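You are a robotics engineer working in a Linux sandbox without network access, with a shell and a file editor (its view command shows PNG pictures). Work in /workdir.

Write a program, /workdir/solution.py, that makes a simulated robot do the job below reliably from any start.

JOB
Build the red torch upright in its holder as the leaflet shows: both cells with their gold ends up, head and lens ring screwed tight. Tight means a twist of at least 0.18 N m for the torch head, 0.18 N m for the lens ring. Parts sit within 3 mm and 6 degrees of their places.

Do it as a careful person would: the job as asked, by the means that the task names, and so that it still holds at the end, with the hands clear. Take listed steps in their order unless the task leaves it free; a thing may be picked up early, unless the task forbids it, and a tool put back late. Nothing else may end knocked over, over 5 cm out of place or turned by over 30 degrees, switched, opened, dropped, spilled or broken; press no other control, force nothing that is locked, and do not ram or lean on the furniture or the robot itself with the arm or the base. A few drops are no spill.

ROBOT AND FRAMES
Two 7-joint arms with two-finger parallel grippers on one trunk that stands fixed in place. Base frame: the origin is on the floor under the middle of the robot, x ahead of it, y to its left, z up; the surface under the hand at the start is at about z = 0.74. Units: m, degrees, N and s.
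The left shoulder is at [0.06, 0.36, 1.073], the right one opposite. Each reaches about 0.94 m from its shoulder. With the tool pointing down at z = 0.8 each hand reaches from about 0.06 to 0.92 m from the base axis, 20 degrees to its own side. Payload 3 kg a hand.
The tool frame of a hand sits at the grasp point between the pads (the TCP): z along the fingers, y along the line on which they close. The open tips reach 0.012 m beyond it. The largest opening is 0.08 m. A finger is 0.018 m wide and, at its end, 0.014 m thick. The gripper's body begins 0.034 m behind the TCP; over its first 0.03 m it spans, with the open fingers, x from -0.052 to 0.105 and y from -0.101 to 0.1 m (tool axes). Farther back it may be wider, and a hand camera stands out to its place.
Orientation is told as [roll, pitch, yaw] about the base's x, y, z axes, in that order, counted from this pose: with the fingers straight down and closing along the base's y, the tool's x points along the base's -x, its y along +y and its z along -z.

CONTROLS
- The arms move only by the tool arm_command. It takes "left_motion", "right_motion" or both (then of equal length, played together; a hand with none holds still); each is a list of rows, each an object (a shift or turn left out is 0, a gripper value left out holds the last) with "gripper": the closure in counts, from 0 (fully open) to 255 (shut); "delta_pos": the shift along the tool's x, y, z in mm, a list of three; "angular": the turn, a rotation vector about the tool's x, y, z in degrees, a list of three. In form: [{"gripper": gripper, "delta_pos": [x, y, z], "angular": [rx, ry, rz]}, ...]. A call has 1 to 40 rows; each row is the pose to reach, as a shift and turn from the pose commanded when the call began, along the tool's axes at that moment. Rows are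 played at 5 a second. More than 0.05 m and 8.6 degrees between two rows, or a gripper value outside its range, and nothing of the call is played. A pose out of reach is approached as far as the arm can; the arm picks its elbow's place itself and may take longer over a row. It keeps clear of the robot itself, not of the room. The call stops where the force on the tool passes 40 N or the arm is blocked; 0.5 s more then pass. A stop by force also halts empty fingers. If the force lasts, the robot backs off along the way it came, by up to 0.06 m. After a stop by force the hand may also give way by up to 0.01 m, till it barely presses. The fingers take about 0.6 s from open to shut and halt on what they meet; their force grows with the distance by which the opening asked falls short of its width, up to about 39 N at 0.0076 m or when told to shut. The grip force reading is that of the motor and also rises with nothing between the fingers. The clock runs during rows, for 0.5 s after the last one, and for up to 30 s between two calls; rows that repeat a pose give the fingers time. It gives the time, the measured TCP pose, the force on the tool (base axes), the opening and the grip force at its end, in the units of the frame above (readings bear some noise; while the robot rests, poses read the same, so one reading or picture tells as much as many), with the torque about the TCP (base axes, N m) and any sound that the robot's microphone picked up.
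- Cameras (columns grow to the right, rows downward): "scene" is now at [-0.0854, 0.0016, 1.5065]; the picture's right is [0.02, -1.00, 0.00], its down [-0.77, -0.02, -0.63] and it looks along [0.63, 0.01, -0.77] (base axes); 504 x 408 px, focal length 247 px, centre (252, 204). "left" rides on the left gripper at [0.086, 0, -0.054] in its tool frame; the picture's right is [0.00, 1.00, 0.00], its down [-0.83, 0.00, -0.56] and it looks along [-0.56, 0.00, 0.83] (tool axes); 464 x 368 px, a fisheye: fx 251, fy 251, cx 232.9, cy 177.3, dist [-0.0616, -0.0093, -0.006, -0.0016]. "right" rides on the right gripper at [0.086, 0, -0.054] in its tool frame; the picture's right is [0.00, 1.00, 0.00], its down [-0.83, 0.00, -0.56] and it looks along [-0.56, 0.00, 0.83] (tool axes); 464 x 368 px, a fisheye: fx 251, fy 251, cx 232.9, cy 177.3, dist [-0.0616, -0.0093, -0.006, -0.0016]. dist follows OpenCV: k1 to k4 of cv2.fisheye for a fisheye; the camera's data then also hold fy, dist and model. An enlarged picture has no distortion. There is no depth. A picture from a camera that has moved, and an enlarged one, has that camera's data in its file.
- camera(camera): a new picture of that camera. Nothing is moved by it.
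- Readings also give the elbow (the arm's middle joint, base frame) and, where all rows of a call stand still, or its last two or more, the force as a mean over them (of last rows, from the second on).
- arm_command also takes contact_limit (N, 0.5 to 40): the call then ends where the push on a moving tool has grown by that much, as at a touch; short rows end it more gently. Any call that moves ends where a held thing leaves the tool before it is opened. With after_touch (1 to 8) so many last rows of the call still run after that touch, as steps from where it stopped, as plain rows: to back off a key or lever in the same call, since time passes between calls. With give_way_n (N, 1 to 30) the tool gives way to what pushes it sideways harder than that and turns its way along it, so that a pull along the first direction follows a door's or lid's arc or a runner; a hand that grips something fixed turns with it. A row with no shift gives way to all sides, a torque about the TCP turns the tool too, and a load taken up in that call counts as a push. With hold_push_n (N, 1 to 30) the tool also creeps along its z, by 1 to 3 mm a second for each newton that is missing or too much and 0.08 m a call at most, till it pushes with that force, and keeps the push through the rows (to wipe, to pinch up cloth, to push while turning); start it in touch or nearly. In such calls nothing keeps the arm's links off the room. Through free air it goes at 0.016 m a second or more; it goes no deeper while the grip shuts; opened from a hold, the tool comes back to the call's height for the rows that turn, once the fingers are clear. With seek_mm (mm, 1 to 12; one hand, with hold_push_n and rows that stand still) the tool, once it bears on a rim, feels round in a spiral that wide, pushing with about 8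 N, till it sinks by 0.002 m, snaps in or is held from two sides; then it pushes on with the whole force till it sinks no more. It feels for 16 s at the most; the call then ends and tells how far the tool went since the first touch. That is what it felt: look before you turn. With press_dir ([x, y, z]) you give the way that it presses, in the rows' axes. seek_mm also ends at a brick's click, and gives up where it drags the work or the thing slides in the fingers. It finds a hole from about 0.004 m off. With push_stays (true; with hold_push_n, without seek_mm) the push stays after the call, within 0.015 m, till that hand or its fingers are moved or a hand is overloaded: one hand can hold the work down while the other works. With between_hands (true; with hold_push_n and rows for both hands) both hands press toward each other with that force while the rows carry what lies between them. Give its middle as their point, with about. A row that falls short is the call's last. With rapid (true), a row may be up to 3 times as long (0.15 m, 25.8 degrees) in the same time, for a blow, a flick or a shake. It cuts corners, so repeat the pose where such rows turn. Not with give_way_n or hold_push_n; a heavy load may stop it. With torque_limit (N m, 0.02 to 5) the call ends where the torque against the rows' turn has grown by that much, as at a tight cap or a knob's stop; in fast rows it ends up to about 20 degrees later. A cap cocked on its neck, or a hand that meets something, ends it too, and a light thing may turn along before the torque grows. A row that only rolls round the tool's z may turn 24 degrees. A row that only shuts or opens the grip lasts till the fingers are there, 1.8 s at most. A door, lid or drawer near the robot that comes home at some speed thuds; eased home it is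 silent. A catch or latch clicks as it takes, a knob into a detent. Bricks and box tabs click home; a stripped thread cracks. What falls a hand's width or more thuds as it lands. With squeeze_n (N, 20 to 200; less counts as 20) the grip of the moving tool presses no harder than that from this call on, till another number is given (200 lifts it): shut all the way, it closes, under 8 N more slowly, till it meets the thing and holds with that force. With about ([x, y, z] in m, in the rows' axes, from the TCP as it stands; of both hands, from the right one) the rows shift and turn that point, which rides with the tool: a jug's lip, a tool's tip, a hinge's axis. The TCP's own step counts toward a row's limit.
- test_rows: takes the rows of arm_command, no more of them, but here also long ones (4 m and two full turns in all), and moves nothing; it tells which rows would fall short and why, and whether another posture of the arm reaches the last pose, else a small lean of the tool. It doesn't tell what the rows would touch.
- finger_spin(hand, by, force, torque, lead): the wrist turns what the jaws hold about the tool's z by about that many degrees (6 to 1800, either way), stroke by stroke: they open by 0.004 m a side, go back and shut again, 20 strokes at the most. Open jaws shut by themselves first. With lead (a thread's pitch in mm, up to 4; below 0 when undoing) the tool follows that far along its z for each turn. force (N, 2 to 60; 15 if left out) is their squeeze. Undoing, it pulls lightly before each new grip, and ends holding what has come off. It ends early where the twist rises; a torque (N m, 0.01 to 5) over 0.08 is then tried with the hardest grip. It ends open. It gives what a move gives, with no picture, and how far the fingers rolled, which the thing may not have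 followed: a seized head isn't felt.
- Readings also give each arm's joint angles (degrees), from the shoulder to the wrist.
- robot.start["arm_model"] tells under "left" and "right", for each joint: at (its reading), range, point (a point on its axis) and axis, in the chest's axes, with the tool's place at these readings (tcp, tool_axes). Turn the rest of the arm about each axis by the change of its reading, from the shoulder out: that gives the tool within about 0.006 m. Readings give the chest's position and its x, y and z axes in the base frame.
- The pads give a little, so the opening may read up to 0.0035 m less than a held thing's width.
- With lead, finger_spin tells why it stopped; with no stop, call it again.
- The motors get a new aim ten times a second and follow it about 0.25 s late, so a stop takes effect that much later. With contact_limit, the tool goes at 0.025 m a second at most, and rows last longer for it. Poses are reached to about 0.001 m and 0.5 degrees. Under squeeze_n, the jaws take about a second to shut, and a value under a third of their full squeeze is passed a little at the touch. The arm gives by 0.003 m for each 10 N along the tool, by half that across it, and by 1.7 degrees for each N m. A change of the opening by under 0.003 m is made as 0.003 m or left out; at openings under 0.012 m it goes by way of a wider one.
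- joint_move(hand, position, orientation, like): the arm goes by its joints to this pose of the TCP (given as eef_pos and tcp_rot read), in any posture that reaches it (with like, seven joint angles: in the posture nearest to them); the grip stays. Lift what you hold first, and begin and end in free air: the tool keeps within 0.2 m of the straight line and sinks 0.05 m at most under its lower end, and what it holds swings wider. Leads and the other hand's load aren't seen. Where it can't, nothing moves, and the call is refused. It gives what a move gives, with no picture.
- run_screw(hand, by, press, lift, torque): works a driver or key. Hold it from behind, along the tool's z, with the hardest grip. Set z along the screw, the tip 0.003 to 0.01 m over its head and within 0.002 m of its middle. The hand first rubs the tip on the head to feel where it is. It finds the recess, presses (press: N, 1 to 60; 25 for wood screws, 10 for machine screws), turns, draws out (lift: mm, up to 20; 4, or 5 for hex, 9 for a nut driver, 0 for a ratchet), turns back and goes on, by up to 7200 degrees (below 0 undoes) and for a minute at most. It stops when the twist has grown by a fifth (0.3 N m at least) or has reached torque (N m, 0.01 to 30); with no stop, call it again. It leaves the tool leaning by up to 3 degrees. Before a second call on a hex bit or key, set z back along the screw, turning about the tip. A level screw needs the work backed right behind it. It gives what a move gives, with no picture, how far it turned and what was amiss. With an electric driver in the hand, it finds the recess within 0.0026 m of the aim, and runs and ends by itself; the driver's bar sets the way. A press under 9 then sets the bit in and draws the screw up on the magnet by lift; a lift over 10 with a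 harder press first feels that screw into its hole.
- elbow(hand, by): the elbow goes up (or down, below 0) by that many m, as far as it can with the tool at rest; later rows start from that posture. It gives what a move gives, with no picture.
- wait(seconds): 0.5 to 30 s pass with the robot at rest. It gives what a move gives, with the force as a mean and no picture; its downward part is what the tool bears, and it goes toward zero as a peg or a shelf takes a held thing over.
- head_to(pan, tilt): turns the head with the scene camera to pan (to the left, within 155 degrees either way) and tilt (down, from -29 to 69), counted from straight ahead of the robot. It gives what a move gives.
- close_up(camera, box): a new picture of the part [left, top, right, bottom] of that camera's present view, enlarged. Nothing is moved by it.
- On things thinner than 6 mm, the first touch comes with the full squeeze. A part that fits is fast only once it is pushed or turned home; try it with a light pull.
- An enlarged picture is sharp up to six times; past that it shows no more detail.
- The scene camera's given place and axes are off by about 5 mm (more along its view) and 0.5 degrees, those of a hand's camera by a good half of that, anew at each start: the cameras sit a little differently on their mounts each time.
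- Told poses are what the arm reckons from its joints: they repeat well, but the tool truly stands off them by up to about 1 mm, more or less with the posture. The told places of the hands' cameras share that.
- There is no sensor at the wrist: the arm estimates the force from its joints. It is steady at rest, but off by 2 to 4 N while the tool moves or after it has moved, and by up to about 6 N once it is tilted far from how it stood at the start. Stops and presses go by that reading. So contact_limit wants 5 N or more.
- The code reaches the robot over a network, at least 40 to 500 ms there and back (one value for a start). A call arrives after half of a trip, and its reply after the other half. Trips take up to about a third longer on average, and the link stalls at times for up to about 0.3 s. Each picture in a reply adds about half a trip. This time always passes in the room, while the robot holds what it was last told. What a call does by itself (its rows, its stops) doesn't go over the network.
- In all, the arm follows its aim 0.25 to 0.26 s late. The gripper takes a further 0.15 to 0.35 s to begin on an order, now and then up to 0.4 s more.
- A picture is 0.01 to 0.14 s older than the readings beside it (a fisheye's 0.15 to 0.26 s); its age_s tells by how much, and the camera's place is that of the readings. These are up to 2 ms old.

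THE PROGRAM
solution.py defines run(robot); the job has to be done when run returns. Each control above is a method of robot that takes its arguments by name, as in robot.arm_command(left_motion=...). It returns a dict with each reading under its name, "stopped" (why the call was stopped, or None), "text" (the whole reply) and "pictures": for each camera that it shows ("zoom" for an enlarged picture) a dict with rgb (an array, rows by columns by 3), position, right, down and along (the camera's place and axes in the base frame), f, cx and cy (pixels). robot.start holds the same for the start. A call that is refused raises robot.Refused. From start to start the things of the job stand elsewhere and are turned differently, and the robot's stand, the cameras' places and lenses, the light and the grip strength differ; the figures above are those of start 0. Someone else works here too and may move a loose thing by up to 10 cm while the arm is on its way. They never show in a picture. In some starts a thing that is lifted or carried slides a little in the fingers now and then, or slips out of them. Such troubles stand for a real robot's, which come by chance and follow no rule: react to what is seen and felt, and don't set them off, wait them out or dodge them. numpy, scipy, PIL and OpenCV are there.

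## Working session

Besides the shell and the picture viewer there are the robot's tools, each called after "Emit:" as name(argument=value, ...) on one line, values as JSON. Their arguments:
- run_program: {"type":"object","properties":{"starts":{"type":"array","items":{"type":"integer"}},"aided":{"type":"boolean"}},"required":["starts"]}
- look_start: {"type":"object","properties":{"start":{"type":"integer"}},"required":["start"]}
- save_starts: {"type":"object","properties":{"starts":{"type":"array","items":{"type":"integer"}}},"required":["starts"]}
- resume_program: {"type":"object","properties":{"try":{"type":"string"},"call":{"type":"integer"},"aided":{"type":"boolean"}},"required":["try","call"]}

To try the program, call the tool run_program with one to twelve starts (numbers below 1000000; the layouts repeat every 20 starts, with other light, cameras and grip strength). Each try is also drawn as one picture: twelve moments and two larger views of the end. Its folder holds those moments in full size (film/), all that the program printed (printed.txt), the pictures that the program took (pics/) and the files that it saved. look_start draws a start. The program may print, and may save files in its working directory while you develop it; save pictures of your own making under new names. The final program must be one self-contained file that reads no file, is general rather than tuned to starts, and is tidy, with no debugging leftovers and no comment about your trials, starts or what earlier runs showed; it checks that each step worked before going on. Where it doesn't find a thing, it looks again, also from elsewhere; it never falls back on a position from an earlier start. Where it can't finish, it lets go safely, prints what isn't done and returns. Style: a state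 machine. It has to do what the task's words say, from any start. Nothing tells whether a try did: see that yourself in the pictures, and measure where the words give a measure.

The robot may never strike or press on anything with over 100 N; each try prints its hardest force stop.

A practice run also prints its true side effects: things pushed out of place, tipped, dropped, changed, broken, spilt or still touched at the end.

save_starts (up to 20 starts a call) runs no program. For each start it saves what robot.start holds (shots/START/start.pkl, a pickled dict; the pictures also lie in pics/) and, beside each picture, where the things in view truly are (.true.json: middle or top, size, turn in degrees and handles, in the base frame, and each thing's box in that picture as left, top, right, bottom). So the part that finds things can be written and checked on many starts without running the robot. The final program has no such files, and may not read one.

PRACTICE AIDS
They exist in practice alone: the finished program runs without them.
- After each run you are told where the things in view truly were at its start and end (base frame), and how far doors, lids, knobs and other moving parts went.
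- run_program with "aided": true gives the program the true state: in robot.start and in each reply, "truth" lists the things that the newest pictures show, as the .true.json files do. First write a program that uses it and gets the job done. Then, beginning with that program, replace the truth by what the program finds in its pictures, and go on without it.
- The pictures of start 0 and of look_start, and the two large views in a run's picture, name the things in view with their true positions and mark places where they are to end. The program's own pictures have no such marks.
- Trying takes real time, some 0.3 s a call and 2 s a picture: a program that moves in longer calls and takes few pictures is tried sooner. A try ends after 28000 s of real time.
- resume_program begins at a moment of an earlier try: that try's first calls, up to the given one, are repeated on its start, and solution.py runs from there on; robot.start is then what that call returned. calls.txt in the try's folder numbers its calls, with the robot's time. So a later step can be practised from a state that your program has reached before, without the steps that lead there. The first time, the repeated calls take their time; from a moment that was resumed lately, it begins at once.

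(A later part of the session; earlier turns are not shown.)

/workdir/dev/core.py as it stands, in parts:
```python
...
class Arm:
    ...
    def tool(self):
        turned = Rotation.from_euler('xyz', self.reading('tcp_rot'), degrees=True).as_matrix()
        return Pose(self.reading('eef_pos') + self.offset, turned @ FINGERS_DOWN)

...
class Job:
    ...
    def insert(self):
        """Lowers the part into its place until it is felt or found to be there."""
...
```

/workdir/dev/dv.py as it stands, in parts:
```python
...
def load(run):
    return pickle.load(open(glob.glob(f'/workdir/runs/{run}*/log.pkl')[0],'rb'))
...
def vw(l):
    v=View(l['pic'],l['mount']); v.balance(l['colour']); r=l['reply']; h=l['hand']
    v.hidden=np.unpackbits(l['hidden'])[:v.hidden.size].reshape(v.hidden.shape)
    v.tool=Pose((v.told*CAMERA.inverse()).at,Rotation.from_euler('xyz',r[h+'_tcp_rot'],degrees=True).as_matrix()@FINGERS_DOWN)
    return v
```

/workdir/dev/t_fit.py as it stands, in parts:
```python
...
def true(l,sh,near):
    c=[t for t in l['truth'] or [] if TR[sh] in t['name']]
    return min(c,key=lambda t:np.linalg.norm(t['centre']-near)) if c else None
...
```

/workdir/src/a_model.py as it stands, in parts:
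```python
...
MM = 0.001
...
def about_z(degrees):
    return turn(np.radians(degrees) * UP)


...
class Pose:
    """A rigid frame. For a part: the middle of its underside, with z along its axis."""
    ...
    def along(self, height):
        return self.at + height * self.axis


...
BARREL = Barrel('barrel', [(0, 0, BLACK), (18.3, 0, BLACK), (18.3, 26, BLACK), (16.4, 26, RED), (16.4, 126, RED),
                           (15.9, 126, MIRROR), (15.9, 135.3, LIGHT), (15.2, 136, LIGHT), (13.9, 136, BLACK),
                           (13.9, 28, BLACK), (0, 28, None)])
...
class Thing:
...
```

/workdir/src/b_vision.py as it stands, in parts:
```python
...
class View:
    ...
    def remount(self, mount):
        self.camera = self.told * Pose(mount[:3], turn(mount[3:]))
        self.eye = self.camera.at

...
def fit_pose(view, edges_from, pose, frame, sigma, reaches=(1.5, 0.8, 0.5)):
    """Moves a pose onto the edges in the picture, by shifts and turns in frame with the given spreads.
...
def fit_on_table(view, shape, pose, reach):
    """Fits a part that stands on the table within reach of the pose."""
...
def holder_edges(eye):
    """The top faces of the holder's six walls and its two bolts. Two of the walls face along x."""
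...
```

View /workdir/view/a.png

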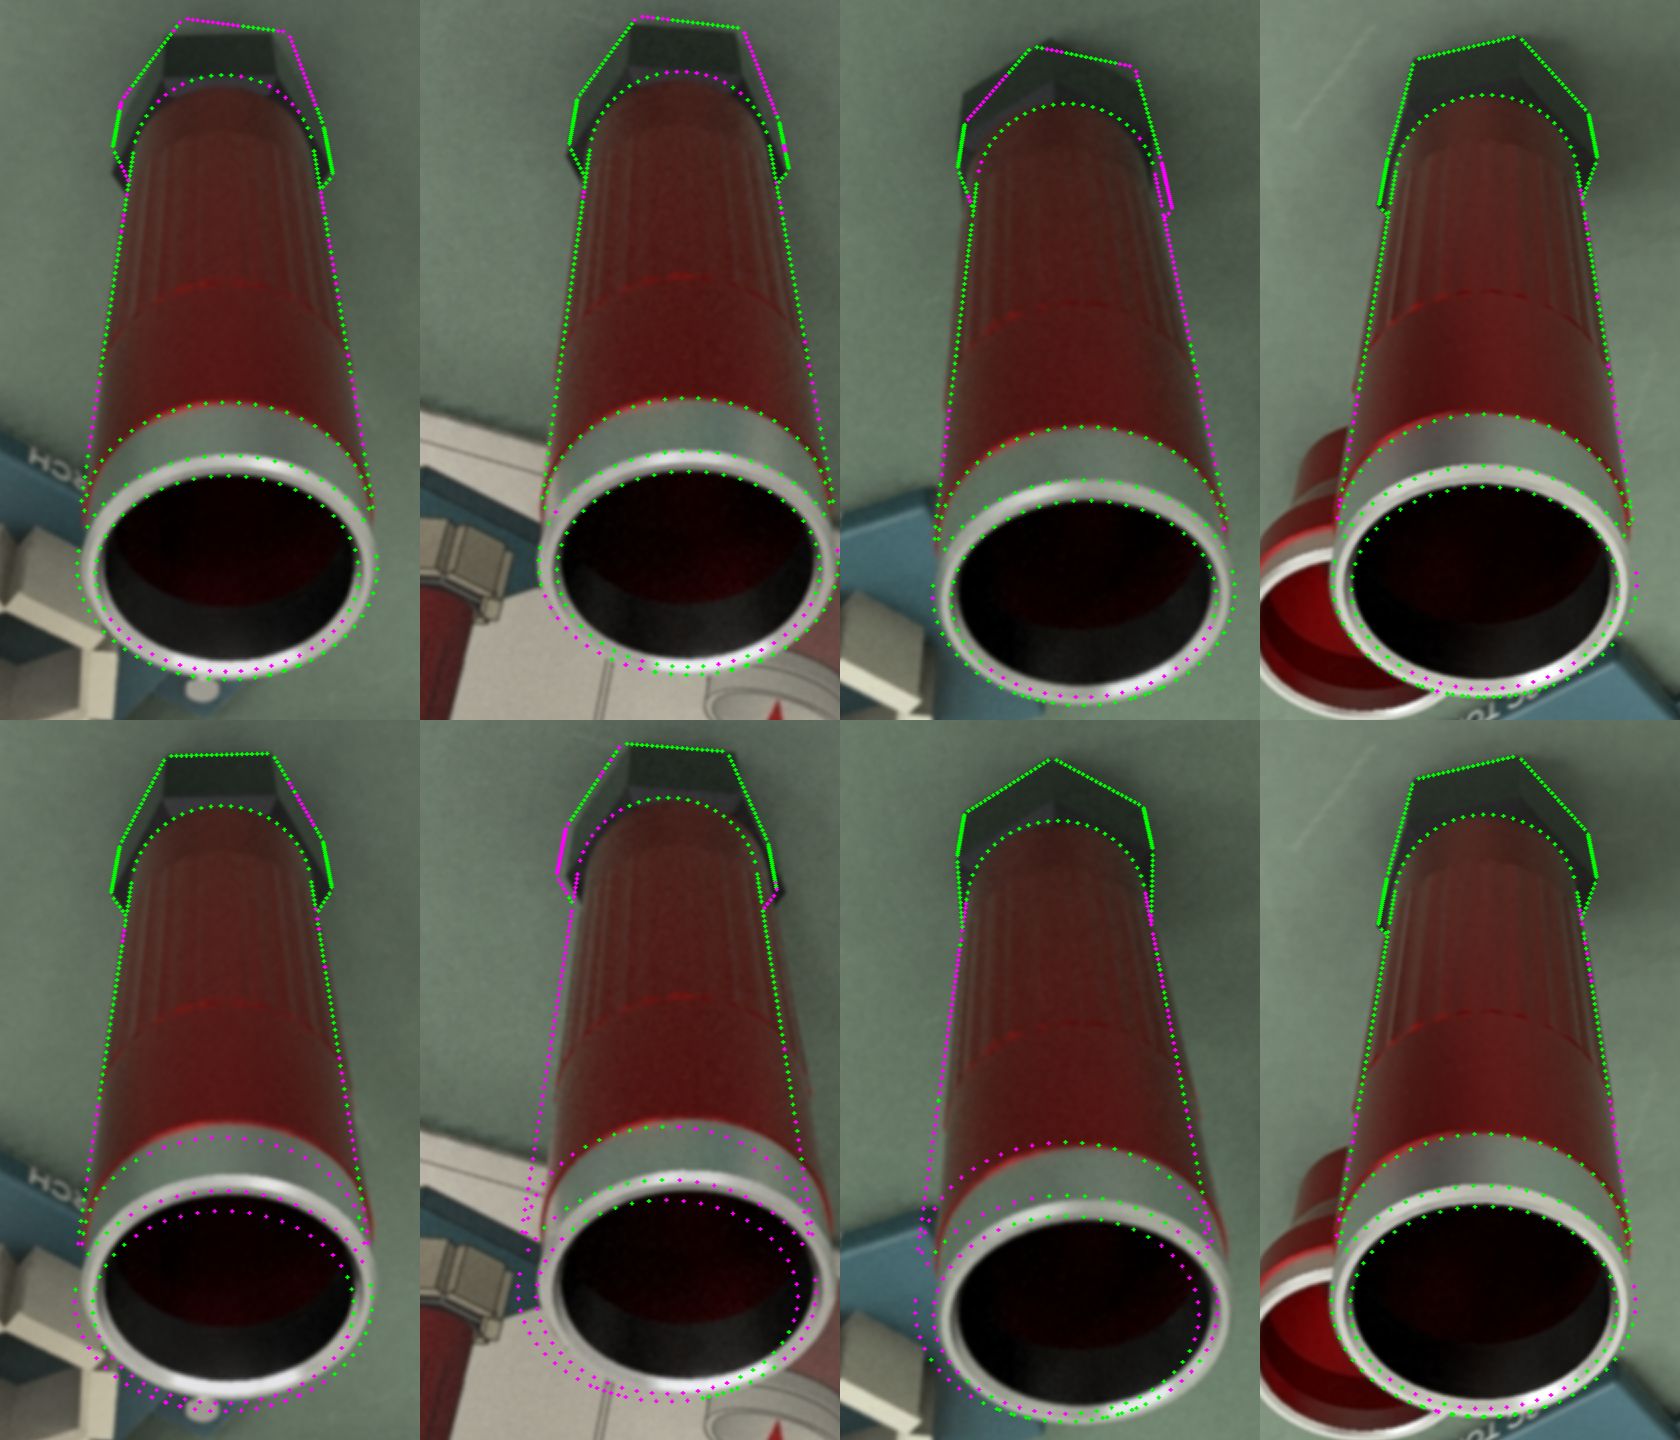

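```bash
cd /workdir && cat > /tmp/d1.py <<'E'
import sys; sys.path.insert(0,'/workdir/dev')
from t_fit import *
he=holder_edges(None)
for s,h in ((1,'right'),(1,'left'),(4,'right'),(6,'left'),(8,'left'),(0,'left')):
    D=load(f'017_start{s}')
    ls=[l for l in D['log'] if l['state']=='CALIBRATE' and l['hand']==h]
    la=[l for l in D['log'] if l['state']=='APPROACH' and l['hand']==h and l['pic'].get('model')!='fisheye'][0]
    H=Pose(*la['holder']); m=la['mount']
    print(s,h,'mount',(m[:3]*1e3).round(1),np.degrees(m[3:]).round(2),'holder',H.at)
    out=[]
    for l in ls:
        v=vw(l); v.remount(m)
        sh,P=fit_pose(v,holder_edges,H,H,np.array([5*MM]*3+[.05,.05,.1]))
        out.append(f"{sh:.2f} d{((P.along(.03)-H.along(.03))@v.camera.axes*1e3).round(1)}")
    print('    ',' | '.join(out))
    v=vw(la); part=Thing(BARREL,Pose(*la['part'])); t=true(la,BARREL,part.middle)
    P=Pose(np.r_[t['centre'][:2],.74],about_z(t['yaw']+30)); 
    best=max((fit_pose(v,BARREL.edges,q,q,np.array([5*MM]*3+[.05,.05,.1]),(3,1.5,.8,.5)) for q in (P,Pose(fit_on_table(v,BARREL,P,10*MM)[1].at,P.axes))),key=score)
    Q=best[1]; print('     barrel',round(best[0],2),'foot',((Q.at-P.at)@v.tool.axes*1e3).round(1),'top',((Q.along(.136)-P.along(.136))@v.tool.axes*1e3).round(1))
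E
python3 /tmp/d1.py
```

```text
1 right mount [ 2.2 -2.1 -2.2] [-0.44 -0.45 -0.26] holder [ 0.6295 -0.0201  0.74  ]
     1.00 d[ 0.  -0.1  0.2] | 1.00 d[-0.1  0.4 -1.1] | 1.00 d[ 0.5 -1.5  1.3] | 1.00 d[ 0.  -0.2  1.1]
     barrel 0.68 foot [ 0.8 -0.1  0.9] top [2.3 0.5 0.9]
1 left mount [-1.4 -0.7  2.9] [-0.04  0.45  0.36] holder [ 0.6309 -0.0205  0.74  ]
     0.99 d[-0.   0.  -0.1] | 0.98 d[ 0.1  0.3 -1. ] | 1.00 d[-0.3 -1.5  0.7] | 1.00 d[ 0.  -0.2  1.1]
     barrel 0.65 foot [0.3 1.1 1.4] top [ 0.6 -0.2  1.4]
4 right mount [ 2.4 -3.6 -2.6] [-0.3  -0.01 -0.33] holder [ 0.5798 -0.0684  0.74  ]
     1.00 d[ 0.  -0.1  0.2] | 1.00 d[-0.1 -0.   0.5] | 1.00 d[ 0.  -0.4 -0.1] | 1.00 d[0.  0.  0.2]
     barrel 0.64 foot [-0.9  1.1  1.4] top [-0.2  1.9  1.4]
6 left mount [-2.4  1.5  2.5] [ 0.51 -0.84 -1.05] holder [0.7316 0.03   0.74  ]
     1.00 d[-0.   0.3 -0.9] | 1.00 d[-0.2 -0.3  0.7] | 1.00 d[ 0.2  0.3 -0.2] | 1.00 d[-0.  -0.  -0.4]
     barrel 0.62 foot [-1.   0.6  0.5] top [-1.7  2.9  0.6]
8 left mount [ 1.6  2.7 -0.9] [0.13 0.16 0.16] holder [ 0.6801 -0.0696  0.74  ]
     0.98 d[-0.   0.1 -0.2] | 0.98 d[ 0.1  0.  -0.2] | 1.00 d[-0.2 -0.1  0.3] | 1.00 d[0.1 0.  0.1]
     barrel 0.7 foot [ 0.5  0.4 -0.1] top [ 0.8  0.1 -0.1]
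0 left mount [5.4 1.4 1.8] [ 0.04 -0.39 -0.22] holder [0.63   0.0303 0.74  ]
     0.99 d[ 0.   0.3 -0.8] | 1.00 d[ 0.  -0.2  0.3] | 1.00 d[-0.2  0.   0.1] | 1.00 d[ 0.1  0.1 -0.3]
     barrel 0.72 foot [-0.  -0.1 -0. ] top [ 0.3  0.6 -0. ]
```

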